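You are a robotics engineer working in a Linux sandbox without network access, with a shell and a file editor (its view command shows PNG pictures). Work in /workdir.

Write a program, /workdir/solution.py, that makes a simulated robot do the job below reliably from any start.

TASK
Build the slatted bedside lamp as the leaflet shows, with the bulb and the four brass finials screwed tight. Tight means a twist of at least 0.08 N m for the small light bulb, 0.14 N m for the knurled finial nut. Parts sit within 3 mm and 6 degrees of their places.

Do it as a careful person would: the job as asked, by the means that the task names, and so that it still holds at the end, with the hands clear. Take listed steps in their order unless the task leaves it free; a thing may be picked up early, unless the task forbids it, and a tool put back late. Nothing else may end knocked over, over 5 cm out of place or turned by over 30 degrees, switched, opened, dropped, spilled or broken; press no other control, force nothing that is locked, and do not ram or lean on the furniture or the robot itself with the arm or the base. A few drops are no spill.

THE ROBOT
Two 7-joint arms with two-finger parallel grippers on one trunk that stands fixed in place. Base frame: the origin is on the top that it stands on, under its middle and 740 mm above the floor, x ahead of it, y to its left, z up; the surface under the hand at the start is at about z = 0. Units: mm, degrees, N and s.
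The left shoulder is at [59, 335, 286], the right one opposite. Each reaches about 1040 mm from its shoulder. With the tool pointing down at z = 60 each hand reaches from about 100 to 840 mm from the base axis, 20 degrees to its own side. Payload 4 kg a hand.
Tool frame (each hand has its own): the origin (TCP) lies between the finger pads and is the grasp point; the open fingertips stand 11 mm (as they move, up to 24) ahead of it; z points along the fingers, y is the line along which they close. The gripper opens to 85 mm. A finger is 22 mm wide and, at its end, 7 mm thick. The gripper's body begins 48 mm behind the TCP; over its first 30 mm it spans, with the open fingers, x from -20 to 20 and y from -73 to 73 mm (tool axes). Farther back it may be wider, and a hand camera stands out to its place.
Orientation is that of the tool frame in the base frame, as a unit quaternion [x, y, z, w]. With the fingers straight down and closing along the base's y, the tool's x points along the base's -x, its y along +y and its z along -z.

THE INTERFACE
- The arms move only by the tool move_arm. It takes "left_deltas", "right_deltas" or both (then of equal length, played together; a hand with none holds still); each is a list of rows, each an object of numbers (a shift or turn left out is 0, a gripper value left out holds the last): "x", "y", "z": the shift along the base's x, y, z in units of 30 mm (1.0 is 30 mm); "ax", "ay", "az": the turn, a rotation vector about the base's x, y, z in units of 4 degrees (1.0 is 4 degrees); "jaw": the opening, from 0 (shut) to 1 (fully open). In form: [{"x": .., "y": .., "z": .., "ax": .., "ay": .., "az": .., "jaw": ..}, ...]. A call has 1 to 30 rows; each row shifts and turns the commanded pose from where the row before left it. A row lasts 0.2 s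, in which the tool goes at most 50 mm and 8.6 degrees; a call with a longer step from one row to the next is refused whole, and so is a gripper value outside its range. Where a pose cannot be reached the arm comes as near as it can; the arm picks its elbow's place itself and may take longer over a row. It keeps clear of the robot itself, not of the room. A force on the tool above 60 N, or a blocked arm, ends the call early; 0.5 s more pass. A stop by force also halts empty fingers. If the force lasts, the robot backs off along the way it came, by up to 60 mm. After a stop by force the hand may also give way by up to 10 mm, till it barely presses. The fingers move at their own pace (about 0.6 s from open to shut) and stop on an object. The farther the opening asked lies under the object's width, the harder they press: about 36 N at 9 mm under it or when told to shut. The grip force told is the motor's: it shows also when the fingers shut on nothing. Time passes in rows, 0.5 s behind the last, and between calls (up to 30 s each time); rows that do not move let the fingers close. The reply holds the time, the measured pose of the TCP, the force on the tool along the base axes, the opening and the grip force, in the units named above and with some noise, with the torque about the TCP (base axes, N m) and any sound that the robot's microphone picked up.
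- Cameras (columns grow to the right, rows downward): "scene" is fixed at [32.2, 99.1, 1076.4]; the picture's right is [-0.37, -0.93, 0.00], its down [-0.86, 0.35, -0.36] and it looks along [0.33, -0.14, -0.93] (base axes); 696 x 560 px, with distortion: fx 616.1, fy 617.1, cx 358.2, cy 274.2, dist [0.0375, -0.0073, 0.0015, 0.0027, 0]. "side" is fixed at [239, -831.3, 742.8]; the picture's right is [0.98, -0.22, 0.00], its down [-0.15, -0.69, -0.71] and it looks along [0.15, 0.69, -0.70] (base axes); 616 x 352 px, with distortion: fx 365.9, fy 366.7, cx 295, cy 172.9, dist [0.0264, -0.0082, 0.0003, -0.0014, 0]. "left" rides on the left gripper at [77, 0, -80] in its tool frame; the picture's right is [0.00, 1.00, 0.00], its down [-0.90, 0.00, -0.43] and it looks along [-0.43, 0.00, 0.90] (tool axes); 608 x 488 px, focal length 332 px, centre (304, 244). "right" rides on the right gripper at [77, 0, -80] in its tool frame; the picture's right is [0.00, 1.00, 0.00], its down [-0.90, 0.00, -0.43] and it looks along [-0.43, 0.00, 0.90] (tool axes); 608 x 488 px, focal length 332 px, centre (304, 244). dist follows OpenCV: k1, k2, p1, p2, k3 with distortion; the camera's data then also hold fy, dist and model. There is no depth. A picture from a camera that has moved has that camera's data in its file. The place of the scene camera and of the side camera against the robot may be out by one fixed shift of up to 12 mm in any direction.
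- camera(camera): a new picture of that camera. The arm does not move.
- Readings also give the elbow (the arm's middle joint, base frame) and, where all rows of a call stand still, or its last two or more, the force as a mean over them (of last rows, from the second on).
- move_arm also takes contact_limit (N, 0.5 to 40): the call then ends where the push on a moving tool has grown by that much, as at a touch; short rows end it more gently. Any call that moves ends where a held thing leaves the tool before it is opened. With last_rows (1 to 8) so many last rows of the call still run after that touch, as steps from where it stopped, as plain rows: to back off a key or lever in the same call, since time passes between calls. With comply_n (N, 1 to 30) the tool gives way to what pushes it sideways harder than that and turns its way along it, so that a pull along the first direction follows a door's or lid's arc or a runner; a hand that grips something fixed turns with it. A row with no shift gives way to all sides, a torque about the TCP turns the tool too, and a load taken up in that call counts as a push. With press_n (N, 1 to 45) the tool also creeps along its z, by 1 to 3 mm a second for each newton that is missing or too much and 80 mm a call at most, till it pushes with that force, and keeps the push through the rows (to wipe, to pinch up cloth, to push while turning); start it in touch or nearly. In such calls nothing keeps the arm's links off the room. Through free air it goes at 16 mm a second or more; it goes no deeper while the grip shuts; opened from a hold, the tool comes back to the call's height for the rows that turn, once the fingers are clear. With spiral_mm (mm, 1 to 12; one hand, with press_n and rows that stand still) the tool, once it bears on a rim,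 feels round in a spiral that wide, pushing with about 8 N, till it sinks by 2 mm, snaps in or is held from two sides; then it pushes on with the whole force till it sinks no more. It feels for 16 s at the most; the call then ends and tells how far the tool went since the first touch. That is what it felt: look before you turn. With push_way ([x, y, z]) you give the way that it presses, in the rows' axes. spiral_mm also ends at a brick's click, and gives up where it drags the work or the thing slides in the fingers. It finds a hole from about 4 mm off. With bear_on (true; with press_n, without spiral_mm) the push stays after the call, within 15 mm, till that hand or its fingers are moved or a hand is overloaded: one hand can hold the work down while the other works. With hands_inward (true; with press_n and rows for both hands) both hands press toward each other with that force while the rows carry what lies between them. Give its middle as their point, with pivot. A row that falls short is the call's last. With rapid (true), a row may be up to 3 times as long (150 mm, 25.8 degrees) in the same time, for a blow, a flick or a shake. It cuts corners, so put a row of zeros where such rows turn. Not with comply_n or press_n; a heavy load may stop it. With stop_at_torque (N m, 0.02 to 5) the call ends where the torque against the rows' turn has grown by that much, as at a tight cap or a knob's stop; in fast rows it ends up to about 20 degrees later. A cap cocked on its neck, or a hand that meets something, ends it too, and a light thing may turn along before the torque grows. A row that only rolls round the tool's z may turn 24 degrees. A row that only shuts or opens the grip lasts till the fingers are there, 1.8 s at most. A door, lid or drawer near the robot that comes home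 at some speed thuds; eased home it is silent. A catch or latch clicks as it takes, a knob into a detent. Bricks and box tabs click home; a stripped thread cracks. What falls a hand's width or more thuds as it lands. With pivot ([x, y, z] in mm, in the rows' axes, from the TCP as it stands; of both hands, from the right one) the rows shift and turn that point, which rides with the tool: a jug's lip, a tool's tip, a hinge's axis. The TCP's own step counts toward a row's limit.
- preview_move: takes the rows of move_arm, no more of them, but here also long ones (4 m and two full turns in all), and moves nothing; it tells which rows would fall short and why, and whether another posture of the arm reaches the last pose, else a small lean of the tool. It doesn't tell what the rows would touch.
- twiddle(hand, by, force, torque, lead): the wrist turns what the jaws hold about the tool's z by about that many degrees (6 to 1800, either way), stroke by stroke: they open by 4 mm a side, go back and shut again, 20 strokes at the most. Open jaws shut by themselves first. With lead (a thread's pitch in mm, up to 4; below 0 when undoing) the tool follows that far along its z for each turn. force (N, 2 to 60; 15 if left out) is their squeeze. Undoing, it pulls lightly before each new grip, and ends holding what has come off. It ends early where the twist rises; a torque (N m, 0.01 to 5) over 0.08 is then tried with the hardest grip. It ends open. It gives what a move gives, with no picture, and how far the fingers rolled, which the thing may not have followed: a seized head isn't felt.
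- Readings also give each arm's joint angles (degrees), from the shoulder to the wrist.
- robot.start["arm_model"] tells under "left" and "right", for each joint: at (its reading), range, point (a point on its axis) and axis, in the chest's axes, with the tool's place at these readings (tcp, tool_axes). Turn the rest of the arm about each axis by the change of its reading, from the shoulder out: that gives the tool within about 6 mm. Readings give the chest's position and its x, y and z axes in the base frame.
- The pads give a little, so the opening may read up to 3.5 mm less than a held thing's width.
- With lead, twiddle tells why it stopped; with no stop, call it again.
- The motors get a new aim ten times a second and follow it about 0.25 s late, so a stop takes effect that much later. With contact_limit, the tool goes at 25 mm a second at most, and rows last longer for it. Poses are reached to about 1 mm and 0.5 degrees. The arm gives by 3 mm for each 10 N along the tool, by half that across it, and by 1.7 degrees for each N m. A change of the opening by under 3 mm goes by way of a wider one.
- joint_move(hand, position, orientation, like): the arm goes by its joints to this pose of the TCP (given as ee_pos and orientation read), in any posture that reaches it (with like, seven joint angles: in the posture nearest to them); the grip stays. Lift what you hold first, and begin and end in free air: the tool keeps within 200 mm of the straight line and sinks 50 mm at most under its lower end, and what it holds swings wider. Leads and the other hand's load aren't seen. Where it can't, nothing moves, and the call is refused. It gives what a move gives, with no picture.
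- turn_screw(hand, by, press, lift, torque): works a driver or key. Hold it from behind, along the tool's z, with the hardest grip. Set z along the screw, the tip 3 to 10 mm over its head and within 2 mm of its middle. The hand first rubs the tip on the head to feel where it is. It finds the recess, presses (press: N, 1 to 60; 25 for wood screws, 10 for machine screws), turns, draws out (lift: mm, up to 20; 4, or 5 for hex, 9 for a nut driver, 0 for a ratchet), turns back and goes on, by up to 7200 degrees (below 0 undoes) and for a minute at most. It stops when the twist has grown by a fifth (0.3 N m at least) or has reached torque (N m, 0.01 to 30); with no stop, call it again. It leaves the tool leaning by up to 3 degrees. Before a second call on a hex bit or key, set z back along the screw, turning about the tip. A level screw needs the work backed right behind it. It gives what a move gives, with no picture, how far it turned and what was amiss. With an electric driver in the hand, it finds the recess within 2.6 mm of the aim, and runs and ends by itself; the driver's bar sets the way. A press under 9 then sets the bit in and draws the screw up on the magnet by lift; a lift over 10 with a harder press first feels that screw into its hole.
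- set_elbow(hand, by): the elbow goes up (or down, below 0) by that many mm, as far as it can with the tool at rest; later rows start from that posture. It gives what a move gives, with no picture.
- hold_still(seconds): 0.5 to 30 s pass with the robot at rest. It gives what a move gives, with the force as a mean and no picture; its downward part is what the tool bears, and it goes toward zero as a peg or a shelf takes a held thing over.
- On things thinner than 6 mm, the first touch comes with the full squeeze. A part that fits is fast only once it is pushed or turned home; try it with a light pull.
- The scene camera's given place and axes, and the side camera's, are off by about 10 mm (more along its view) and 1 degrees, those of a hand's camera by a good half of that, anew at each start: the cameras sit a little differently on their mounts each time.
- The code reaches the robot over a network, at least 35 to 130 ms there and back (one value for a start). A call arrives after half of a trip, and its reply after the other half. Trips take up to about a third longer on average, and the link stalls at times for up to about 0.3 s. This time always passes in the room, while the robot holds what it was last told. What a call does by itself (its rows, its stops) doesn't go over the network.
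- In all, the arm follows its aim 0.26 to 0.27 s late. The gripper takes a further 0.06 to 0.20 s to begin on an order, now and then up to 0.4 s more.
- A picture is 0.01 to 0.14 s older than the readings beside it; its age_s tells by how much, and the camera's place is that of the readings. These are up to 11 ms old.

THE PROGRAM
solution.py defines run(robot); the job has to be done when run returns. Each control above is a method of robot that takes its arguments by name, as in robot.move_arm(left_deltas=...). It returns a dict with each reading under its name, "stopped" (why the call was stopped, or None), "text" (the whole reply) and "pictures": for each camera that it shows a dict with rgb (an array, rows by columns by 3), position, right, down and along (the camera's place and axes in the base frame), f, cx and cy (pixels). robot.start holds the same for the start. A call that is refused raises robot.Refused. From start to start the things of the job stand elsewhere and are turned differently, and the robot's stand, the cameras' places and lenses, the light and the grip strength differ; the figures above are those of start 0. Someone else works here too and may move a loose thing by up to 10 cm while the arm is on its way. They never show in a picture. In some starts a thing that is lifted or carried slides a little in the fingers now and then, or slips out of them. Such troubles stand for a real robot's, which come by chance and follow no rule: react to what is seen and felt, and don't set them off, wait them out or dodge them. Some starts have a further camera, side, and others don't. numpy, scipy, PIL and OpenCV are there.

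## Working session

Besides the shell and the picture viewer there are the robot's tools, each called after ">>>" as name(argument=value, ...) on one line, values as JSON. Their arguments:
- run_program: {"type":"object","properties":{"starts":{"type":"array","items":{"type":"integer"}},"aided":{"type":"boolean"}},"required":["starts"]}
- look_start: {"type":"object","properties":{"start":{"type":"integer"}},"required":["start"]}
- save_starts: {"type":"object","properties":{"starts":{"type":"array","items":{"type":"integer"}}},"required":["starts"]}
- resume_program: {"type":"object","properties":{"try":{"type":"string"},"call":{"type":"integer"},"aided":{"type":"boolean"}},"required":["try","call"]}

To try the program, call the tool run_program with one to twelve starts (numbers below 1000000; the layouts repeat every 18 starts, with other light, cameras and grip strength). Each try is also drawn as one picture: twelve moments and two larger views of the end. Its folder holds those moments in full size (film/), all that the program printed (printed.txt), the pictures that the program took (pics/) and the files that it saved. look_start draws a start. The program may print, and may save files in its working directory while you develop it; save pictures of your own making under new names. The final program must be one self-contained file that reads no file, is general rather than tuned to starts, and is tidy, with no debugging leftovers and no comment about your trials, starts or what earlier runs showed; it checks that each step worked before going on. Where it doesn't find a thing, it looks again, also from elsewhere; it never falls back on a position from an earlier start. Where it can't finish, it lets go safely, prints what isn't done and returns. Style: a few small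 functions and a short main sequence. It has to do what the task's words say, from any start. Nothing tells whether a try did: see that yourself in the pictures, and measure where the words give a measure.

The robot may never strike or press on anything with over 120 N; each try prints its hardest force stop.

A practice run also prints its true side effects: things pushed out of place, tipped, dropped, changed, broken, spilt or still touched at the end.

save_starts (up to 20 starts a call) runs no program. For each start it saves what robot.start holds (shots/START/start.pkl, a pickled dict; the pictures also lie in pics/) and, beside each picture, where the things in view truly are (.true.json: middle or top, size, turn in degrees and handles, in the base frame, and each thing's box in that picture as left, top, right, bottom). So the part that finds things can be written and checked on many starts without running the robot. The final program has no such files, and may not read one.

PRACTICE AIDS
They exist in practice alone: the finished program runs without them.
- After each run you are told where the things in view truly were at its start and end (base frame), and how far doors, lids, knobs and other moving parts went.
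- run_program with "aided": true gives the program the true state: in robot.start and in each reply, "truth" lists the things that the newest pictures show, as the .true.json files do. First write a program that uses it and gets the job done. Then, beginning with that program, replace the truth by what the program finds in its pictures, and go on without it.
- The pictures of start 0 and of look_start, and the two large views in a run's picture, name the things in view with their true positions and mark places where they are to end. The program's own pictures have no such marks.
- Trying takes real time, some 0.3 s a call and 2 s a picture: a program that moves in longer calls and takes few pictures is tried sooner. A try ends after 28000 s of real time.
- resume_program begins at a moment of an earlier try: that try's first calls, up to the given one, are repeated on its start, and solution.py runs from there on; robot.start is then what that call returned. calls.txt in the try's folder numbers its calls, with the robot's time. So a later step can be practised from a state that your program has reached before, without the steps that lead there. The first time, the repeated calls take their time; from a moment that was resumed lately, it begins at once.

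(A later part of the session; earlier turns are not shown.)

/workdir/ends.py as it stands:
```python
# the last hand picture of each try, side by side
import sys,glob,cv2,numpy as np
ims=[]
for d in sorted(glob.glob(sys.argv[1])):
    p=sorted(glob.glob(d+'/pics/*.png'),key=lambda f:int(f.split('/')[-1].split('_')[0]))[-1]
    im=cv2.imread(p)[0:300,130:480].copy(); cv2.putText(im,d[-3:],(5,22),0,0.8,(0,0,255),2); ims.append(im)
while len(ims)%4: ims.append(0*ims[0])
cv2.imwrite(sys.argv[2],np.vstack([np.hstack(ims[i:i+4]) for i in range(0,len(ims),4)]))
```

```bash
cd /workdir && python ends.py 'runs/051*' v/ends51.png; sed -n 1,660p solution.py
```

```text
"""Builds the slatted bedside lamp.  Units: mm, degrees, N, N m.

The hand cameras find the parts by fitting their shapes to the pictures. Each part is then fetched, put in its seat by
sight and touch, screwed tight if it has a thread, and checked. After any trouble the table is looked over anew.
"""
import functools
import itertools
from collections import Counter
from dataclasses import dataclass

import cv2
import numpy as np
from scipy import ndimage
from scipy.optimize import least_squares
from scipy.spatial.transform import Rotation as Rot


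class Trouble(Exception):
    """A step did not go as it should."""


# ---------------------------------------------------------------- geometry

def wrap(angle, period=360):
    return (angle + period / 2) % period - period / 2


def norm(v):
    return np.linalg.norm(v, axis=-1)


def bearing(v):
    return np.degrees(np.arctan2(v[1], v[0]))


def spin(yaw):
    return Rot.from_euler("z", yaw, degrees=True)


def down(yaw, pitch=0):
    """The tool pointing down; a negative pitch raises its camera's side."""
    return spin(yaw) * Rot.from_euler("y", 180 - pitch, degrees=True)


class Pose:
    """A rigid motion: call it on points, chain it with *."""

    def __init__(self, pos=(0, 0, 0), rot=Rot.identity()):
        self.pos, self.rot = np.array(pos, float), rot

    def __call__(self, points):
        return self.rot.apply(np.array(points, float)) + self.pos

    def __mul__(self, other):
        return Pose(self(other.pos), self.rot * other.rot)

    def inv(self):
        return Pose(-self.rot.inv().apply(self.pos), self.rot.inv())

    def at(self, z):
        return Pose([*self.pos[:2], z], self.rot)

    @property
    def flat(self):
        """The nearest pose that stands level on the table."""
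        return Pose(self.pos, spin(self.yaw)).at(0)

    @property
    def yaw(self):
        return bearing(self.rot.apply([0, 1, 0])) - 90

    @property
    def tilt(self):
        """The angle between the z axis and straight down."""
        return np.degrees(np.arccos(np.clip(-self.rot.apply([0, 0, 1])[2], -1, 1)))


X, Y, Z, ROLL, PITCH, YAW = np.eye(6)


def twist(v):
    """The pose for a sum of multiples of X, Y, Z, ROLL, PITCH and YAW."""
    return Pose(v[:3], Rot.from_rotvec(v[3:], degrees=True))


# ---------------------------------------------------------------- the things, as convex solids

def box(x, y, z0, z1):
    return np.array(list(itertools.product((-x, x), (-y, y), (z0, z1))), float)


def lathe(*profile):
    """A solid of revolution from (radius, height) pairs."""
    angles = np.linspace(0, 2 * np.pi, 32, endpoint=False)
    return np.array([(r * np.cos(a), r * np.sin(a), z) for r, z in profile for a in angles])


def centre(solid):
    return (solid.min(0) + solid.max(0)) / 2


def dome(radius, z, height, start=0):
    return [(radius * np.cos(a), z + height * np.sin(a)) for a in np.radians(np.arange(start, 90, 10))]


BASE_TOP, SLAT_HEIGHT, ROD_TOP = 30, 22, 150.3
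LEAFLET_DEPTH = 210  # from its foot to the table's far edge
RODS = np.array([[56, 56, 0], [-56, 56, 0], [-56, -56, 0], [56, -56, 0]], float)
SHAPES = {
    "walnut": [box(75, 8, 0, 21.5)],
    "maple": [box(75, 8, 0, 21.5)],
    "nut": [lathe((7, 0), (10.9, 4.2), (10.9, 14.5), (8.9, 18.6), (5.5, 21.3), (1, 22))],
    "bulb": [lathe((7.3, 20), (19.5, 46), *dome(22.6, 55.5, 22.5, -10)), lathe((4, 0), (7, 4), (7, 20))],
    "sleeve": [lathe((29, 0), (29, 104)), lathe((25.5, 104))],
    "block": [box(25, 25, 0, 24)],
    "base": [box(82, 82, 28.6, 28.6)] + [lathe((3, 30), (3, 149.3), (2.1, ROD_TOP)) + rod for rod in RODS],
    "leaflet": [box(80 - 5 * i, 210, 0, 17.5 * (i + 1)) + [80 + 5 * i, 0, 0] for i in range(15)],
    "robot": [lathe((55, 0), (55, 30)), box(30, 32, 0, 90) + [30, 0, 0],
              *(lathe((50, 0), (50, 900)) + column for column in ([0, 0, 0], [60, 330, 0], [60, -330, 0]))],
}
SLATS = ("walnut", "maple")
HOLES = [lathe((3.6, 21.5)) + [x, 0, 0] for x in (-56, 56)]
UPRIGHT = Pose()
LYING = {  # a part on its side
    "walnut": twist(10.75 * Y + 8 * Z + 90 * ROLL),
    "maple": twist(10.75 * Y + 8 * Z + 90 * ROLL),
    "nut": twist(-10 * X + 10.9 * Z + 90 * PITCH),
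    "bulb": twist(-53 * X + 7 * Z + 74 * PITCH),
    "sleeve": twist(-52 * X + 29 * Z + 90 * PITCH),
}
TILTS = {"nut": (0, 48, 90, 138, 172), "bulb": (0, 74), "sleeve": (0, 90)}  # at which the round parts can rest


@dataclass(frozen=True)
class Grip:
    height: float   # of the pads' contact above the part's foot
    ahead: float    # of that contact before the TCP
    back: float     # this far back, the fingertips are just clear of the part
    play: float     # the fingers open this much wider than the part
    squeeze: float  # and are told to close this much under its width


GRIPS = {
    "walnut": Grip(14, 16, 30, 12, 15),
    "maple": Grip(14, 16, 30, 12, 15),
    "nut": Grip(10, 17.5, 30, 14, 15),
    "bulb": Grip(55.5, -3, 55, 18, 8),
    "sleeve": Grip(88, 12, 38, 18, 8),
}


@dataclass(eq=False)
class Thing:
    kind: str
    pose: Pose               # of the spot that it would rest on
    posture: Pose = UPRIGHT  # its own pose as seen from that spot
    doubtful: bool = False   # whether it may have fallen over
    quality: float = 0       # of the best sighting

    @property
    def lying(self):
        return self.posture is not UPRIGHT

    @property
    def shape(self):
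        return [self.posture(solid) for solid in SHAPES[self.kind]]

    @property
    def middle(self):
        return self.pose(centre(self.shape[0]))

    @property
    def level(self):
        """Whether it rests flat on the table."""
        return self.pose.tilt > 179.9 and abs(self.pose.pos[2]) < 0.1

    @property
    def width(self):
        return np.ptp(self.shape[0][:, 1])

    @property
    def opening(self):
        return self.width + GRIPS[self.kind].play

    @property
    def symmetry(self):
        """A turn on the spot that leaves it as it is."""
        return 180 if self.kind in SLATS else 360 if self.lying else 90 if self.kind == "block" else 1

    def grasp(self, offset=0, pitch=0):
        """A pose of the tool, in the part's frame, that holds it."""
        grip = GRIPS[self.kind]
        height = min(grip.height, self.shape[0][:, 2].mean() + 6) if self.lying else grip.height
        return Pose([offset, 0, height], down(0, pitch)) * twist(-grip.ahead * Z)


def solids_of(things):
    return [thing.pose(solid) for thing in things for solid in thing.shape]


def filled(*limits):
    """Points that fill a box, at most 6 mm apart."""
    axes = [np.linspace(low, high, 2 + int((high - low) / 6)) for low, high in np.reshape(limits, (3, 2))]
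    return np.stack(np.meshgrid(*axes), -1).reshape(-1, 3)


@functools.cache
def hand_points(gap):
    """Points that fill the fingers, the gripper, its camera and the wrist, in the tool's frame."""
    h = gap / 2
    half = np.vstack([filled(-11, 11, h, h + 8, 8, 24), filled(-11, 11, h, h + 14, -13, 8),
                      filled(-14, 14, h, h + 31, -30, -13), filled(-20, 20, h, h + 40, -50, -30),
                      filled(-20, 20, 0, 62 + h / 4, -90, -50), filled(-36, 36, 0, 30, -130, -55),
                      filled(40, 108, 0, 26, -110, -70), filled(-47, 85, 0, 47, -190, -140)])
    return np.vstack([half, half * [1, -1, 1]])


# ---------------------------------------------------------------- seeing

class View:
    """A hand camera's picture; mount is the error of the camera's given place."""

    def __init__(self, picture, mount):
        axes = np.column_stack([picture[key] for key in ("right", "down", "along")])
        self.given = Pose(picture["position"], Rot.from_matrix(axes))
        self.camera = self.given * twist(mount)
        self.centre, self.f = np.array([picture["cx"], picture["cy"]]), picture["f"]
        self.rgb = cv2.GaussianBlur(picture["rgb"].astype(np.float32), (0, 0), 0.7)
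        self.masks = colours(self.rgb)

    def project(self, points):
        q = (points - self.camera.pos) @ self.camera.rot.as_matrix()
        return q[:, :2] / np.maximum(q[:, 2:], 1) * self.f + self.centre

    def hit(self, pixels, z):
        """Where the rays of some pixels meet the level z."""
        pixels = np.reshape(pixels, (-1, 2))
        rays = self.camera.rot.apply(np.c_[(pixels - self.centre) / self.f, np.ones(len(pixels))])
        return self.camera.pos + rays * (z - self.camera.pos[2]) / np.minimum(rays[:, 2:], -1e-3)

    def shows(self, pixels, last_row=483):
        return ((pixels > 4) & (pixels < [2 * self.centre[0] - 5, last_row])).all(-1)


def sample(image, pixels):
    pixels = pixels.reshape(-1, *pixels.shape[-2:]).astype(np.float32)
    return cv2.remap(image, pixels, None, cv2.INTER_CUBIC, borderMode=cv2.BORDER_REPLICATE)


def colours(rgb):
    """Masks of the materials, judged against the grey table."""
    r, g, b = np.moveaxis(np.log(rgb + 8), 2, 0)
    image = np.dstack([g, r - g, g - b])
    pixels = image[:280:3, ::3].reshape(-1, 3)
    grey = pixels[(pixels[:, 0] > 4.3) & (norm(pixels[:, 1:] - [-0.05, 0]) < 0.15)]
    light, red, yellow = np.moveaxis(image - np.median(grey if len(grey) else pixels, 0), 2, 0)
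    return {"brass": yellow > 0.5, "white": (light > 0.22) & (yellow < 0.13),
            "oak": (light > 0.1) & (yellow > 0.13) & (red > 0.05),
            "brown": (red > 0.17) & (light < 0.05) & (yellow < 0.45)}


def holes(view):
    """The middles of the dark spots that are about as big as a slat's hole."""
    grey = view.rgb.mean(2)
    size = int(14 * view.f / (view.camera.pos[2] - SLAT_HEIGHT)) | 1
    disc = cv2.getStructuringElement(cv2.MORPH_ELLIPSE, (size, size))
    dark = 1 - grey / (5 + cv2.morphologyEx(grey, cv2.MORPH_CLOSE, disc))
    _, labels, stats, middles = cv2.connectedComponentsWithStats((dark > 0.3).astype(np.uint8))
    found = []
    for i, (x, y, w, h, area) in enumerate(stats):
        roundish = area > max(5, 0.55 * w * h) and max(w, h) < min(size, 2.5 * min(w, h))
        if roundish and min(x, y) > 1 and view.shows(middles[i]):
            window = np.s_[y - 1:y + h + 1, x - 1:x + w + 1]
            m = cv2.moments(np.clip(dark[window] - 0.15, 0, 0.4) * cv2.dilate(np.uint8(labels[window] == i), None))
            found.append((x - 1 + m["m10"] / m["m00"], y - 1 + m["m01"] / m["m00"]))
    return np.reshape(found, (-1, 2))


def hole_pairs(view, slack):
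    """Pairs of holes, 112 mm apart, with a plain narrow strip between them."""
    pixels = holes(view)
    points = view.hit(pixels, 21.5)
    for i, j in itertools.combinations(range(len(points)), 2):
        if abs(norm(points[i] - points[j]) - 112) < slack:
            line = np.linspace(points[i], points[j], 24)[3:-3]
            aside = np.cross(points[i] - points[j], [0, 0, 0.2])
            top, *sides = (np.log(sample(view.rgb, view.project(line + k * aside))[0].clip(0) + 10) for k in (0, 1, -1))
            if np.percentile(norm(top - np.median(top, 0)), 80) < 0.2 < min(np.median(norm(top - s)) for s in sides):
                yield pixels[[i, j]]


def calibrate(views):
    """The mount error with which the views of one camera agree on the slats' holes."""
    seen = [(view, pair) for view in views for pair in hole_pairs(view, 8)]

    def places(mount):
        for view in views:
            view.camera = view.given * twist(mount)
        return np.reshape([view.hit(pair, 21.5)[:, :2] for view, pair in seen], (-1, 2))

    def errors(mount, i, j):
        p = places(mount)
        return np.r_[(p[i] - p[j]).ravel(), norm(p[::2] - p[1::2]) - 112, mount / [50, 50, 50, 5, 5, 5]]

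    mount = np.zeros(6)
    for gate in (30, 12, 3):
        ends = places(mount)
        middles = np.repeat(ends[::2] + ends[1::2], 2, axis=0) / 2
        same = np.triu(np.maximum(norm(ends[:, None] - ends), norm(middles[:, None] - middles)) < gate, 1)
        mount = least_squares(errors, mount, loss="cauchy", f_scale=gate / 6, args=np.nonzero(same)).x
    places(mount)
    return mount


def rim(view, solid):
    """A solid's silhouette: its corners, and its sides' lengths and outward normals in the picture."""
    corners = solid[cv2.convexHull(np.float32(view.project(solid)), returnPoints=False).ravel()]
    sides = np.diff(view.project(np.r_[corners, corners[:1]]), axis=0)
    return corners, norm(sides), sides[:, ::-1] * [1, -1] / (norm(sides)[:, None] + 1e-9)


def outline(view, solids, hiding=()):
    """Points along the visible silhouettes of some solids, with their normals in the picture."""
    everything = [*solids, *hiding]
    rims, points, normals = [rim(view, solid) for solid in everything], [], []
    for corners, lengths, outward in rims[:len(solids)]:
        ends = np.r_[0, np.cumsum(lengths)]
        at = np.linspace(0, ends[-1], int(np.clip(ends[-1] / 4, 60, 400)), endpoint=False)
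        points.append(np.column_stack([np.interp(at, ends, np.r_[c, c[0]]) for c in corners.T]))
        normals.append(outward[np.searchsorted(ends[:-1], at, "right") - 1])
    owner = np.repeat(range(len(solids)), [len(line) for line in points])
    points, normals = np.vstack(points), np.vstack(normals)
    pixels = view.project(points)
    keep = view.shows(pixels)
    for i, (solid, (corners, _, outward)) in enumerate(zip(everything, rims)):
        outside = (pixels @ outward.T - (view.project(corners) * outward).sum(1)).max(1) > 2
        keep &= outside | (owner == i) | (points[:, 2] > solid[:, 2].max() - 1)
    return points[keep], normals[keep]


def edges(view, points, normals, reach):
    """Which points of an outline have an edge of the picture near them, and the pixels of those edges."""
    pixels, offsets = view.project(points), np.arange(-reach - 1, reach + 1.1, 0.25)
    profile = sample(view.rgb, pixels[:, None] + offsets[:, None] * normals[:, None])
    contrast = norm(profile[:, 8:] - profile[:, :-8])
    best = contrast.argmax(1)
    near = (contrast.max(1) > 15) & (best > 0) & (best < contrast.shape[1] - 1)
    return points[near], normals[near], (pixels + offsets[best + 4, None] * normals)[near]


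def fit(views, solids, pose, reaches=(6, 3, 2), free=(X, Y, YAW), hiding=()):
    """Moves solids along their free axes onto the pictures' edges.

    Gives the new pose and the share of the outline that lies on an edge."""
    for reach in reaches:
        lines = [(view, *outline(view, [pose(solid) for solid in solids], hiding)) for view in views]
        lines = [(view, points, normals) for view, points, normals in lines if len(points) >= 20]
        if not lines:
            return pose, 0
        found, back = [(view, *edges(view, points, normals, reach)) for view, points, normals in lines], pose.inv()

        def misses(v):
            shift = pose * twist(v @ free) * back
            return np.concatenate([((view.project(shift(p)) - edge) * n).sum(1) for view, p, n, edge in found])

        change = least_squares(lambda v: np.r_[misses(v), v / 10], np.zeros(len(free)),
                               loss="cauchy", f_scale=reach / 4, ftol=1e-3).x
< truncated lines 368-376 >
....uint8(mask), cv2.MORPH_OPEN, np.ones((3, 3)))
    for contour in cv2.findContours(mask, cv2.RETR_EXTERNAL, cv2.CHAIN_APPROX_SIMPLE)[0]:
        shape = np.float32(view.hit(contour, z)[:, :2])
        if least < cv2.contourArea(cv2.convexHull(shape)) < most:
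            middle, _, yaw = cv2.minAreaRect(shape)
            yield Pose([*middle, 0], spin(yaw))


def cover(view, solids):
    """A mask of the silhouettes of some solids."""
    mask = np.zeros(view.rgb.shape[:2], np.uint8)
    for solid in solids:
        cv2.fillConvexPoly(mask, cv2.convexHull(np.int32(view.project(solid))), 1)
    return mask


def share(view, kind, solid):
    """How much of a solid's silhouette has the colour of a kind."""
    inside = cover(view, [solid]) > 0
    return view.masks[COLOURS[kind]][inside].sum() / max(1, inside.sum())


COLOURS = {"walnut": "brown", "maple": "white", "nut": "brass", "bulb": "white", "sleeve": "white",
           "block": "oak", "base": "oak"}
PATCHES = [  # how upright things show: the height of the patch, and its least and greatest area
    ("nut", 11, 200, 900), ("bulb", 52, 700, 3000), ("sleeve", 60, 1200, 14000), ("sleeve", 104, 1800, 3600),
    ("block", 24, 1200, 4500), ("base", 30, 12000, 45000)]


def detect(view):
    """The upright things on the table in a view, each with how well its model fits."""
    for pair in hole_pairs(view, 2):
        a, b = view.hit(pair, 21.5)
        pose = Pose((a + b) / 2, spin(bearing(b - a))).at(0)
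        for kind in SLATS:
            if share(view, kind, pose(box(50, 6, 21.5, 21.5))) > 0.6:
                yield Thing(kind, pose), fit([view], SHAPES[kind], pose, (2,))[1]
    for kind, *patch in PATCHES:
        for guess in patches(view, view.masks[COLOURS[kind]], *patch):
            pose, score = fit([view], SHAPES[kind], guess, (3, 2) if kind == "nut" else (14, 8, 4, 2))
            if share(view, kind, pose(SHAPES[kind][0])) > (0.08 if kind == "sleeve" else 0.25):
                yield Thing(kind, pose), score


CELL = 3
GRID = np.stack(np.meshgrid(np.arange(-150, 850, CELL), np.arange(-900, 750, CELL), [0], indexing="ij"), -1)[:, :, 0]


def find_leaflet(views, lamp):
    """The leaflet is the first wide white area with a straight foot behind the lamp."""
    white, seen = np.zeros((2, *GRID.shape[:2]), np.float32)
    for view in views:
        pixels = view.project(GRID.reshape(-1, 3)).reshape(*white.shape, 2)
        white += view.shows(pixels, 280) * sample(np.float32(view.masks["white"]), pixels)
        seen += view.shows(pixels, 280)
    window, found = np.mgrid[-40:41, -80:81, :1].reshape(3, -1).T * CELL, []
    remoteness = np.where(GRID[..., 0] > lamp.pos[0] + 80, 2 * GRID[..., 0], np.inf)
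    for yaw in np.arange(-20, 21, 2):
        x, y, _ = spin(-yaw).apply(window).T
        kernel = np.where((x > 0) & (abs(y) < 205), 1.0, -1.0) * (x > -20) * (x < 50) * (abs(y) < 225)
        score = cv2.filter2D(white / (seen + 0.1), -1, kernel.reshape(81, 161)) - remoteness
        found.append((score.max(), Pose(GRID.reshape(-1, 3)[score.argmax()], spin(yaw))))
    return Thing("leaflet", max(found, key=lambda f: f[0])[1])


def find_base(views):
    """The base's pose in the view that shows it best, with its x axis along the grain of the wood."""
    found = [(score * view.shows(view.project(thing.pose(thing.shape[0])), 300).mean() - view.camera.pos[2] / 2000,
              view, thing.pose)
             for view in views for thing, score in detect(view) if thing.kind == "base" and score > 0.6]
    if not found:
        raise Trouble("the lamp's base is not in sight")
    _, view, pose = max(found, key=lambda sighting: sighting[0])
    top = np.mgrid[-70:70:1.0, -70:70:1.0, 30:31].reshape(3, -1).T
    wood = sample(view.rgb[..., 2].copy(), view.project(pose(top)).reshape(140, 140, 2))
    along, across = (np.abs(np.diff(wood, axis=axis)).clip(0, 6).mean() for axis in (0, 1))
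    return pose if along < across else pose * twist(90 * YAW)


def lumps(views, kind, alike, unlike):
    """Guesses at parts in any position: the biggest lumps of their colour that the views agree on.

    The known solids that are alike in colour don't count; they and the unlike ones may hide a part."""
    space = GRID[::2, ::2, None] + np.arange(10, 170, 2 * CELL)[:, None] * Z[:3]
    votes, vetoes = np.zeros((2, *space.shape[:3]))
    for view in views:
        mask, pixels = view.masks[COLOURS[kind]], view.project(space.reshape(-1, 3))
        explained, hidden = (cv2.dilate(cover(view, solids), np.ones((7, 7))) > 0 for solids in (alike, alike + unlike))
        shown = view.shows(pixels, 280)
        columns, rows = np.int32(pixels[shown] + 0.5).T
        votes.flat[shown] += (mask & ~explained)[rows, columns]
        vetoes.flat[shown] += (~mask & ~hidden)[rows, columns]
    labels = ndimage.label((votes >= 2) & (votes >= 3 * vetoes))[0]
    weights = np.bincount(labels.ravel(), np.where(labels, votes, 0).ravel())
    for label in np.argsort(-weights)[:min(8, np.count_nonzero(weights > 20))]:
        points, weight = space[labels == label], votes[labels == label] ** 2
        middle = np.average(points, 0, weight)
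        axis = np.linalg.eigh((points - middle).T * weight @ (points - middle))[1][:, -1]
        along = spin(bearing(axis)) * twist(-np.degrees(np.arcsin(axis[2])) * PITCH).rot
        yield Thing(kind, Pose(middle - along.apply(centre(SHAPES[kind][0])), along))


def variants(guess):
    """The ways in which a part may have come to rest where a guess has it."""
    kind, pose = guess.kind, guess.pose
    if kind in SLATS:
        starts = [pose * twist(pitch * PITCH) for pitch in (-10, 0, 10)] + [pose.flat]
        return [Thing(kind, start * twist(shift * X), posture)
                for start in starts for shift in (-25, 0, 25) for posture in (UPRIGHT, LYING[kind])]
    turns = [spin(yaw) * twist(tilt * PITCH).rot for tilt in TILTS[kind] for yaw in range(0, 360 if tilt else 1, 30)]
    return [Thing(kind, Pose(guess.middle - turn.apply(centre(SHAPES[kind][0])), turn).at(
        -turn.apply(np.vstack(SHAPES[kind]))[:, 2].min())) for turn in turns]


def identify(views, guess, others):
    """The part, in whatever position, that fits several views best near a guess, and how well it fits."""
    views = [view for view in views if view.shows(view.project(guess.middle[None]), 300)]
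    hiding = [solid for solid in others if norm(solid - guess.middle).min() < 160]

    def refined(things, reaches, free):
        found = []
        for thing in things:
            pose, score = fit(views, thing.shape, thing.pose, reaches, free, hiding)
            lowest = pose(np.vstack(thing.shape))[:, 2].min()
            found.append((Thing(thing.kind, pose, thing.posture), score * (lowest > -4), min(abs(lowest), 4)))
        return sorted(found, key=lambda f: f[2] / 20 - f[1])

    near, coarse, fine = guess, (14, 7, 3), (10, 6, 4, 3, 2)
    if guess.kind == "nut":  # its highlights would lead a wide fit astray
        shifts = np.mgrid[-9:10:3, -9:10:3, :1].T.reshape(-1, 3)
        spots = (Thing("nut", Pose(guess.middle + shift).at(0)) for shift in shifts)
        near, coarse, fine = refined(spots, (3, 3), (X, Y))[0][0], (3, 3), (4, 3, 3, 2, 2)
    rough = refined(variants(near), coarse, (X, Y, Z))
    thing, score, _ = refined([guess] + [thing for thing, *_ in rough[:12]], fine, np.eye(6))[0]
    if thing.kind in TILTS:
        turn = spin(bearing(thing.pose.rot.apply(Z[:3]))) * twist((180 - thing.pose.tilt) * PITCH).rot
        thing.pose = Pose(thing.pose.pos, turn)
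    if norm(thing.pose.flat(thing.shape[0]) - thing.pose(thing.shape[0])).max() < 5:
        thing.pose = fit(views, thing.shape, thing.pose.flat, hiding=hiding)[0]
    coloured = any(share(view, thing.kind, thing.pose(thing.shape[0])) > 0.2 for view in views)
    return thing, score * (coloured and Clearance(others)(thing.middle[None]) > 4)


class Clearance:
    """Tells how far points are, sideways, from whatever stands as high as they are."""

    def __init__(self, solids):
        height = np.zeros(GRID.shape[:2], np.float32)
        for solid in sorted(solids, key=lambda s: s[:, 2].max()):
            cells = np.int32(np.round((solid - GRID[0, 0])[:, 1::-1] / CELL))
            cv2.fillConvexPoly(height, cv2.convexHull(cells), solid[:, 2].max())
        self.layers = np.array([cv2.distanceTransform(np.uint8(height <= z), cv2.DIST_L2, 3) for z in range(0, 280, 6)])

    def __call__(self, points):
        cells = np.c_[(points[:, 2] - 3) // 6, np.round((points - GRID[0, 0])[:, :2] / CELL)]
        cells = np.clip(cells, 0, np.array(self.layers.shape) - 1).astype(int)
        return CELL * min(self.layers[tuple(cells.T)].min(), 300)


# ---------------------------------------------------------------- moving

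CRUISE = 280  # the height at which the hands pass over everything
UPPER_ARM, FOREARM, HAND = 420.8, 314.4, 309.5
ROW_UNITS = {"x": 30, "y": 30, "z": 30, "ax": 4, "ay": 4, "az": 4}
STILL = np.zeros(6)


def corner(a, b, opposite):
    """The angle between the sides a and b of a triangle."""
    return np.degrees(np.arccos(np.clip((a * a + b * b - opposite * opposite) / (2 * a * b), -1, 1)))


class Arm:
    def __init__(self, robot, side):
        self.robot, self.side, self.mount = robot, side, np.zeros(6)
        self.sign = 1 if side == "left" else -1
        self.shoulder = np.add(robot.start["chest position"], [59, 335 * self.sign, 0])
        self.far_edge = np.inf  # of the table, with the wall behind it
        self.part = self.held = None  # the thing in the hand and its pose in the tool's frame
        self.lens_places, self.offset = [], np.zeros(3)  # the offset makes the readings agree with the camera
        self.read(robot.start)

    @property
    def tool(self):
        return Pose(self.reading.pos + self.offset, self.reading.rot)

    def read(self, reply):
        """Takes in a reply's readings; gives the reason if the call was stopped."""
        self.reading = Pose(reply[f"{self.side}_ee_pos"], Rot.from_quat(reply[f"{self.side}_orientation"]))
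        self.gap, self.torque = reply[f"{self.side}_grip_width"], reply[f"{self.side}_wrist_torque"][2]
        return reply["stopped"]

    def joints(self, tool):
        """The joint angles for a pose with the elbow up; the forearm's own roll is left out."""
        wrist, (_, y, z) = tool([0, 0, -HAND]) - self.shoulder, tool.rot.as_matrix().T
        lean = np.degrees(np.arccos(wrist[2] / norm(wrist))) - corner(UPPER_ARM, norm(wrist), FOREARM)
        elbow = 180 - corner(UPPER_ARM, FOREARM, norm(wrist))
        forearm = Rot.from_euler("yz", [lean + elbow, bearing(wrist)], degrees=True).apply([0, 0, 1])
        hinge = np.cross(forearm, z)
        roll = wrap(180 + self.sign * bearing([hinge @ y, np.cross(hinge, y) @ z]))
        return np.array([-self.sign * bearing(wrist), lean, 0, elbow, 0, np.degrees(np.arccos(forearm @ z)), roll])

    def reaches(self, tool):
        """Whether the tool can get to a pose from the cruising height, clear of the trunk and of the wall."""
        from_trunk = norm(np.linspace(self.shoulder, tool([0, 0, -HAND]))[:, :2])
        ahead = tool([[0, 0, 0], [108, 0, -90]])[:, 0].max()
        if from_trunk.min() < 75 or from_trunk[-1] < 105 or ahead > self.far_edge:
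            return False
        postures = (self.joints(tool.at(z)) for z in (tool.pos[2], tool.pos[2] + 60, CRUISE))
        return all(19 < q[3] < 142 and q[5] < 112 and abs(q[6]) < 160 for q in postures)

    def check(self, stop, expected=False):
        """Raises Trouble if the held part is gone or a move was stopped unexpectedly."""
        if self.part and (self.gap < self.part.width - 4.5 or "left the tool" in (stop or "")):
            self.release()
            raise Trouble("a part slipped out of the fingers")
        if stop and not expected:
            raise Trouble(stop)
        return stop

    def play(self, steps, gap=None, **options):
        """Runs steps of (mm, degrees); gives the reason if a touch that was looked for stopped them."""
        rows = [dict(zip(ROW_UNITS, np.divide(step, list(ROW_UNITS.values())).tolist())) for step in steps]
        if gap is not None:
            rows[0]["jaw"] = min(gap / 85, 1)
        return self.check(self.read(self.robot.move_arm(**{f"{self.side}_deltas": rows}, **options)), bool(options))

    def move(self, goal, step=45, **options):
        """Goes straight to a pose."""
        change = np.r_[goal.pos - self.tool.pos, (goal.rot * self.tool.rot.inv()).as_rotvec(degrees=True)]
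        count = min(30, int(max(norm(change[:3]) / step, norm(change[3:]) / 8)) + 1)
        return self.play([change / count] * count, **options)

    def ease(self, goal, force):
        """Goes to a pose in ever shorter stages, which is precise; tells whether a touch stopped it."""
        return any(self.move(goal * twist(-back * Z), 5, contact_limit=force) for back in (17, 8, 3, 0))

    def swing(self, pose):
        """Goes to a pose by the joints; tells whether there was a way."""
        try:
            reply = self.robot.joint_move(hand=self.side, position=pose.pos.tolist(),
                                          orientation=pose.rot.as_quat().tolist(), like=self.joints(pose).tolist())
        except self.robot.Refused:
            return False
        self.check(self.read(reply))
        return True

    def travel(self, goal):
        """Goes to a pose over everything."""
        if self.tool.pos[2] < CRUISE - 10:
            self.move(self.tool.at(CRUISE))
        above, detour = goal.at(max(goal.pos[2], CRUISE)), Pose([430, 200 * self.sign, CRUISE], down(180))
        if not (self.swing(above) or self.swing(detour) and self.swing(above)):
            raise Trouble("the arm finds no way")
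        touched = goal.pos[2] < CRUISE and self.move(goal, 5, contact_limit=10)
        if touched or norm(self.tool.pos - goal.pos) > 12:
            raise Trouble("the arm fell short")

    def park(self):
        home = Pose([300, 620 * self.sign, 330], down(180 * self.sign))
        if norm(self.tool.pos - home.pos) > 30:
            self.travel(home)

    def grip(self, gap):
        self.play([STILL], gap)

    def clamp(self, thing):
        """Closes the fingers on a part."""
        self.grip(thing.width - GRIPS[thing.kind].squeeze)
        if abs(self.gap - thing.width + 0.5) > 3.5:
            raise Trouble(f"the fingers missed the {thing.kind}")
        self.part = thing

    def release(self, gap=None):
        gap, self.part, self.held = gap or self.part.opening, None, None
        self.grip(gap)

    def foot(self):
        """The height of the held part's foot."""
        return (self.tool * self.held).pos[2]

    def rise(self):
        """Lifts the held part gently till its foot is over the rods; tells whether something held it back."""
        return self.move(self.tool.at(self.tool.pos[2] + max(0, ROD_TOP + 15 - self.foot())), 5, contact_limit=5)
```

```bash
cd /workdir && sed -n 661,1000p solution.py
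```

```text
    def lower(self, z, step=2, force=3):
        """Lowers the held part's foot to a height, or till it touches; gives the height reached."""
        self.move(self.tool.at(self.tool.pos[2] + z - self.foot()), step, contact_limit=force)
        return self.foot()

    def look(self):
        """A picture from the hand's camera, once the arm has settled."""
        self.play([STILL])
        view = View(self.robot.camera(camera=self.side)["pictures"][self.side], self.mount)
        self.lens_places.append(self.reading.inv()(view.given.pos))
        self.offset = view.given.pos - self.reading(np.mean(self.lens_places[:len(SURVEY)], 0))
        return view

    def measure(self, view, thing, pose, free):
        """Fits a part that is near the fingers to a picture."""
        fingers = [self.tool(box(12, 10, -50, 24) + side * (self.gap / 2 + 9) * Y[:3]) for side in (-1, 1)]
        marks = HOLES if thing.kind in SLATS and not thing.lying else []
        return fit([view], thing.shape + marks, pose, free=free, hiding=fingers)

    def follow_slide(self, view):
        """Measures how far the held part has slid down or tilted; gives how well that explains the picture."""
        pose, tilt, fits = self.tool * self.held, PITCH - np.radians(GRIPS[self.part.kind].height) * X, []
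        for free in [(Z,), (Z, tilt)] if self.part.kind in SLATS else [(Z,)]:
            for slide in range(-4, 17, 4):
                found, score = self.measure(view, self.part, pose * twist(-slide * Z), free)
                fits.append((score - 0.12 * (len(free) - 1) - norm(found.pos - pose.pos) / 100, found))
        score, found = max(fits, key=lambda f: f[0])
        if score > 0.35:
            self.held = self.tool.inv() * found
        return score


# ---------------------------------------------------------------- the table

# Where the left hand looks from, as x, y, z, yaw and pitch; the right hand mirrors it.
SURVEY = [(400, 90, 310, 40, -5), (350, 280, 300, 80, 0), (270, 110, 330, 130, -15), (460, 200, 380, 170, -20),
          (320, 300, 290, 190, -5), (370, 250, 300, 280, -10), (330, 450, 360, 210, -15)]
OUTSKIRTS = [(580, 330, 360, 190, -15), (560, 520, 340, 200, -15), (450, 560, 350, 240, -15),
             (300, 560, 350, 280, -15), (280, 540, 330, 320, -10)]


class Table:
    """What is known of the loose things and of the lamp."""

    def __init__(self, robot):
        self.arms = [Arm(robot, side) for side in ("left", "right")]
        self.things, self.fixed, self.failed_grasps = [], [], []
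        self.lamp, self.built = None, []

    def other(self, arm):
        return self.arms[arm is self.arms[0]]

    def lamp_solids(self, built):
        return [self.lamp(solid) for solid in SHAPES["base"] + solids_of(built)]

    def solids(self, but=None):
        """Everything but one loose thing."""
        return solids_of([t for t in self.things + self.fixed if t is not but]) + self.lamp_solids(self.built)

    def lacking(self):
        """The kinds of which fewer are known than the lamp still needs."""
        return list(Counter(part.kind for part in PARTS[len(self.built):]) - Counter(t.kind for t in self.things))

    def survey(self, stations, turn):
        """Looks the table over with both hands' cameras and gives the views; turn varies them."""
        views, known = [], self.things
        for arm in self.arms:
            self.other(arm).park()
            arm.grip(85)
            for x, y, z, yaw, pitch in stations:
                arm.travel(Pose([x, y * arm.sign, z], down((yaw + turn) * arm.sign, pitch)))
                views.append(arm.look())
            if not arm.mount.any():
                arm.mount = calibrate(views[-len(stations):])
        self.lamp, self.things = self.lamp or find_base(views), []
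        self.fixed = self.fixed or [find_leaflet(views, self.lamp), Thing("robot", UPRIGHT)]
        for arm in self.arms:
            arm.far_edge = self.fixed[0].pose.pos[0] + LEAFLET_DEPTH
        for view in views:
            self.note(view)
        for thing in self.things:
            twins = (k for k in known if k.kind == thing.kind and norm(k.pose.pos - thing.pose.pos) < 6)
            familiar = any(twin.quality and not twin.doubtful for twin in twins)
            thing.doubtful = bool(known) and thing.kind in GRIPS and not familiar
        self.confirm()
        return views

    def is_loose(self, view, thing):
        """Whether a sighting is neither a picture on the leaflet nor a bit of the lamp."""
        x, y, _ = self.fixed[0].pose.inv()(thing.pose.pos)
        silhouette = cover(view, [thing.pose(thing.shape[0])]) > 0
        on_lamp = cover(view, self.lamp_solids(self.built))[silhouette].sum() > 0.4 * silhouette.sum()
        return not (on_lamp or thing.kind == "base" or x > LEAFLET_DEPTH or (x > 0 and abs(y) < 210))

    def note(self, view):
        """Takes in the upright things that a view shows, and gives them."""
        seen = []
        for new, score in sorted(detect(view), key=lambda found: -found[1]):
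            if score < (0.5 if new.kind == "nut" else 0.7) or not self.is_loose(view, new):
                continue
            near = (t for t in self.things
                    if t.kind == new.kind and norm((t.middle - new.middle)[:2]) < max(20, t.width))
            thing, quality = next(near, new), score / norm(view.camera.pos - new.pose.pos)
            if thing is new:
                new.doubtful = new.kind == "nut"
                self.things.append(new)
            if thing.level and not thing.lying and thing not in seen:
                seen.append(thing)
                if quality > min(thing.quality, 1 / 300):
                    yaw = thing.pose.yaw + wrap(new.pose.yaw - thing.pose.yaw, thing.symmetry)
                    thing.pose, thing.quality = Pose(new.pose.pos, spin(yaw)), quality
        return seen

    def look_round(self, point):
        """Close views of a point from all sides that an arm gets to."""
        room, tools = Clearance(self.solids()), []
        for yaw in range(0, 360, 60):
            ladder = (Pose(point, down(yaw, 15)) * twist(-back * Z) for back in (110, 150, 190, 240))
            tools += [tool for tool in ladder if room(tool(hand_points(85))) > 12][:1]
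        arm = max(self.arms, key=lambda arm: sum(map(arm.reaches, tools)))
        self.other(arm).park()
        arm.grip(85)
        views = []
        for tool in sorted(filter(arm.reaches, tools), key=lambda tool: arm.joints(tool)[6]):
            arm.travel(tool)
            views.append(arm.look())
        return views

    def inspect(self, guess):
        """Replaces a guess at a part that may have fallen over by what close views show."""
        views = self.look_round(guess.middle)
        self.things = [thing for thing in self.things if thing is not guess]
        thing, score = identify(views, guess, self.solids())
        if score > 0.5:
            self.things.append(thing)

    def confirm(self):
        for thing in [thing for thing in self.things if thing.doubtful]:
            self.inspect(thing)

    def search(self, views):
        """Looks for the lacking parts in any position."""
        for kind in self.lacking():
            alike = [t for t in self.things + self.built if COLOURS[t.kind] == COLOURS[kind]]
            alike = solids_of(self.fixed + [t for t in alike if t in self.things]) + [
                self.lamp(solid) for solid in solids_of(t for t in alike if t in self.built)]
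            found = [identify(views, guess, self.solids()) for guess in lumps(views, kind, alike, self.solids())]
            for guess, score in sorted(found, key=lambda f: -f[1])[:4]:
                if score > 0.3 and kind in self.lacking():
                    self.inspect(guess)

    def passable(self, arm, tool):
        """Whether an arm can hold a part at a pose, well clear of the robot and the leaflet."""
        return arm.reaches(tool) and Clearance(solids_of(self.fixed))(tool.at(180).pos[None]) > 100

    def lamp_view(self, yaw, aside=0):
        return Pose(self.lamp.pos + spin(yaw).apply([25, aside, CRUISE]), down(yaw))

    def measure_lamp(self, view):
        """Finds the lamp anew, searching around if it has been moved; tells whether it had stayed put."""
        solids, before = solids_of(self.built), self.lamp
        pose, score = fit([view], SHAPES["base"] + solids, before, (8, 4, 2))
        if score < 0.45:
            starts = (before * Pose([x, y, 0]) for x, y in itertools.product(range(-100, 101, 25), repeat=2))
            fits = (fit([view], SHAPES["base"] + solids, start, (20, 12, 6, 2)) for start in starts)
            pose, score = max(fits, key=lambda found: found[1])
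        if score < 0.45:
            raise Trouble("the lamp is not where it was")
        self.lamp = fit([view], SHAPES["base"], pose, (2, 2), hiding=[pose(solid) for solid in solids])[0]
        return norm(self.lamp.pos - before.pos) < 10

    def seated(self, views, part):
        """The pose of a part if the views show it at its seat; it may yet stand higher on its rods or thread."""
        seat = self.lamp * part.pose
        top = {"bulb": 9, "sleeve": 1, "nut": 7}.get(part.kind, max(1, 100 - seat.pos[2]))
        fits = [fit(views, part.shape, seat * twist(rise * Z), (4, 3, 2), (X, Y, Z), self.lamp_solids(self.built))
                for rise in np.arange(0, top, 4)]
        pose, score = max(fits, key=lambda found: found[1])
        return pose if score > 0.38 else None


# ---------------------------------------------------------------- picking up and putting down

def holds(thing):
    """The tool's poses that hold a part with the fingertips off the table, in its frame, each with offset and pitch."""
    yaws = range(0, 360, 180 if thing.kind in SLATS or thing.lying else 15)
    offsets = (0, -10, 10, -30, 30, -50, 50) if thing.kind in SLATS else (0, -4, 4, -8, 8) if thing.lying else (0,)
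    for yaw, offset, pitch in itertools.product(yaws, offsets, (0, -15, 15, -30, 30, -40, 40, -50, -60)):
        tool = thing.pose * twist(yaw * YAW) * thing.grasp(offset, pitch)
        lift = max(0, 3.5 + abs(pitch) / 60 - tool(box(11, thing.opening / 2 + 4, 24, 24))[:, 2].min())
        if tool.tilt < 61 and lift * np.cos(np.radians(tool.tilt)) < 23 - GRIPS[thing.kind].ahead:
            yield thing.pose.inv() * tool.at(tool.pos[2] + lift), offset, pitch


def hover(tool):
    """The pose from which a grasp is approached."""
    return Pose(tool([0, 0, -50]) + [0, 0, 50], tool.rot)


def margin(room, gap, tool):
    """The room that the hand has on its way to a pose."""
    points = hand_points(gap)
    swept = np.vstack([tool(points), hover(tool)(points)])
    return room(swept) if swept[:, 2].min() > 2 else 0


def grasps(table, thing, room, placers=()):
    """The ways to take up a part as (cost, arm, hold, direct); direct ones need no second grasp from the table."""
    for hold, offset, pitch in holds(thing):
        tool = thing.pose * hold
        arms = [arm for arm in table.arms if arm.reaches(tool) and arm.reaches(hover(tool))]
        free = margin(room, thing.opening, tool) if arms else 0
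        for arm in arms * int(free >= (2 if thing.lying and thing.kind == "nut" else 3)):
            handy = thing.kind in SLATS if thing.lying else arm in placers
            direct = handy and thing.level and pitch == 0 and abs(offset) <= 10
            failures = sum(hand is arm and norm(tried([50, 0, -200]) - tool([50, 0, -200])) < 30
                           for hand, tried in table.failed_grasps)
            awkward = (max(abs(pitch), tool.tilt) + abs(offset) / 3
                       + abs(arm.joints(tool)[6]) / 50 + norm(tool.pos - arm.shoulder) / 100)
            yield 60 * (not direct) + 80 * failures + 2000 / min(free, 25) ** 2 + awkward, arm, hold, direct


def readings(thing):
    """Ways to see a part, each with a cost: a fallen round one may be stood up, laid on its side or just moved."""
    yield 0, thing
    if thing.kind in TILTS and not thing.level and not thing.lying:
        if thing.kind == "sleeve":
            yield 0, Thing("sleeve", thing.pose * twist(104 * Z + 180 * PITCH))
        for yaw in range(0, 360, 15):
            spot = Pose(thing.middle, spin(yaw)).at(0)
            yield 100, Thing(thing.kind, thing.pose * twist(yaw * YAW) * LYING[thing.kind].inv(), LYING[thing.kind])
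            if thing.kind == "nut" and yaw < 180:
                yield 200, Thing("nut", spot, spot.inv() * thing.pose)


def best_grasp(table, things, placers=()):
    """The first of some things that can be taken up and the safest way to do so, or None."""
    for thing in things:
        room = Clearance(table.solids(thing))
        options = [(cost + extra, reading, *way) for extra, reading in readings(thing)
                   for cost, *way in grasps(table, reading, room, placers)]
        if options:
            cost, reading, *way = min(options, key=lambda option: option[0])
            thing.pose, thing.posture = reading.pose, reading.posture
            return thing, *way


def still_there(table, arm, thing, hold):
    """Takes a close look at a part and corrects its pose; tells whether the planned grasp still stands."""
    before, view = thing.pose, arm.look()
    seen = thing in table.note(view)
    pose, score = arm.measure(view, thing, thing.pose, (X, Y, YAW) if thing.symmetry > 1 else (X, Y))
    if score < 0.45 and not seen:
        table.things.remove(thing)
        return False
    if score >= 0.45 and thing.level:
        thing.pose = pose
    unmoved = norm(thing.pose.pos - before.pos) < 6 and abs(wrap(thing.pose.yaw - before.yaw)) < 10
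    return unmoved and margin(Clearance(table.solids(thing)), thing.opening, thing.pose * hold) >= 2


def approach(table, arm, thing, hold):
    """Brings the open fingers just over a part; if things have been moved, backs off, looks round and gives False."""
    table.other(arm).park()
    arm.grip(thing.opening)
    arm.travel(hover(thing.pose * hold))
    if still_there(table, arm, thing, hold):
        touched = arm.move(thing.pose * hold * twist(-GRIPS[thing.kind].back * Z), 5, contact_limit=8)
        if not touched and still_there(table, arm, thing, hold):
            return True
    arm.move(arm.tool.at(CRUISE))
    table.note(arm.look())
    if thing.kind in table.lacking():
        raise Trouble(f"a {thing.kind} has been moved out of sight")
    return False


def pose_in_hand(arm, thing):
    """Measures the pose of a part that the fingers have just closed on."""
    yaw = arm.tool.yaw + wrap(180 * round((thing.pose.yaw - arm.tool.yaw) / 180), thing.symmetry)
    centred = Pose(arm.tool(arm.tool.inv()(thing.pose.pos) * [1, 0, 1]), spin(yaw)).at(0)
    pose, score = arm.measure(arm.look(), thing, centred, (X, Y, YAW) if thing.kind in SLATS else (X, Y))
    if score < 0.3:
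        arm.release()
        raise Trouble(f"the {thing.kind} is not where it should be in the fingers")
    return pose


def pick(table, arm, thing, hold):
    """Takes up a part; gives False if things have been moved."""
    table.failed_grasps.append((arm, thing.pose * hold))
    if not approach(table, arm, thing, hold):
        return False
    table.things.remove(thing)
    if arm.ease(thing.pose * hold, 8):
        raise Trouble(f"the fingers did not get round the {thing.kind}")
    arm.clamp(thing)
    pose = pose_in_hand(arm, thing) if thing.level else thing.pose
    arm.held = arm.tool.inv() * pose
    table.failed_grasps.pop()
    if thing.level:
        arm.move(hover(arm.tool), 20)
    elif arm.move(arm.tool.at(arm.tool.pos[2] + 70), 5, contact_limit=4):
        arm.lower(thing.pose.pos[2])
        arm.release()
        raise Trouble(f"the {thing.kind} is caught")
    return True


def carry(table, arm, goal):
    """Takes the held part to a pose, round the lamp rather than over it."""
    start, end = ((pose.pos - table.lamp.pos)[:2] for pose in (arm.tool, goal))
    if norm(np.linspace(start, end)).min() < 110 < norm(start):
        between = bearing(start) + wrap(bearing(end) - bearing(start)) / 2
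        turns = (goal.rot, arm.tool.rot)
        ways = (Pose(table.lamp.pos + spin(between).apply([r, 0, CRUISE]), rot) for r in (220, 170) for rot in turns)
        way = next((way for way in ways if table.passable(arm, way)), None)
        if way:
            arm.travel(way)
    arm.travel(goal)


def free_spot(table, arm, takers):
    """A roomy spot on which the arm can put its part down and from which it can go on to its seat."""
    part, room, hand = arm.part, Clearance(table.solids()), arm.held.inv()
    x, y, _ = np.abs(part.shape[0]).max(0)
    points = np.vstack([hand(hand_points(part.opening))[::7], filled(-x, x, -y, y, 0, 0)])
    shunned = [table.lamp.pos] + [thing.middle for thing in table.things if not thing.level]
    places = [p for p in itertools.product(range(150, 560, 30), range(-450, 331, 30), [0])
              if room(np.array([p])) > 35 and norm(np.subtract(shunned, p)).min() > 170]

    def serves(spot):
        if part.kind in TILTS and part.posture is LYING[part.kind]:
            rolled = (Thing(part.kind, spot * twist(yaw * YAW) * part.posture) for yaw in (-10, 10))
            return all(any(grasps(table, thing, room)) for thing in rolled)
        return any(taker.reaches(spot * part.grasp()) and norm(spot.pos - taker.shoulder) > 410 for taker in takers)

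    spots = [Pose(place, spin(yaw)) for place in places for yaw in range(0, 360, 45)]
    for spot in sorted(spots, key=lambda spot: norm(spot.pos - arm.tool.pos) / 20 - 2 * min(room(spot(points)), 35)):
        if arm.reaches(spot * hand) and serves(spot):
```

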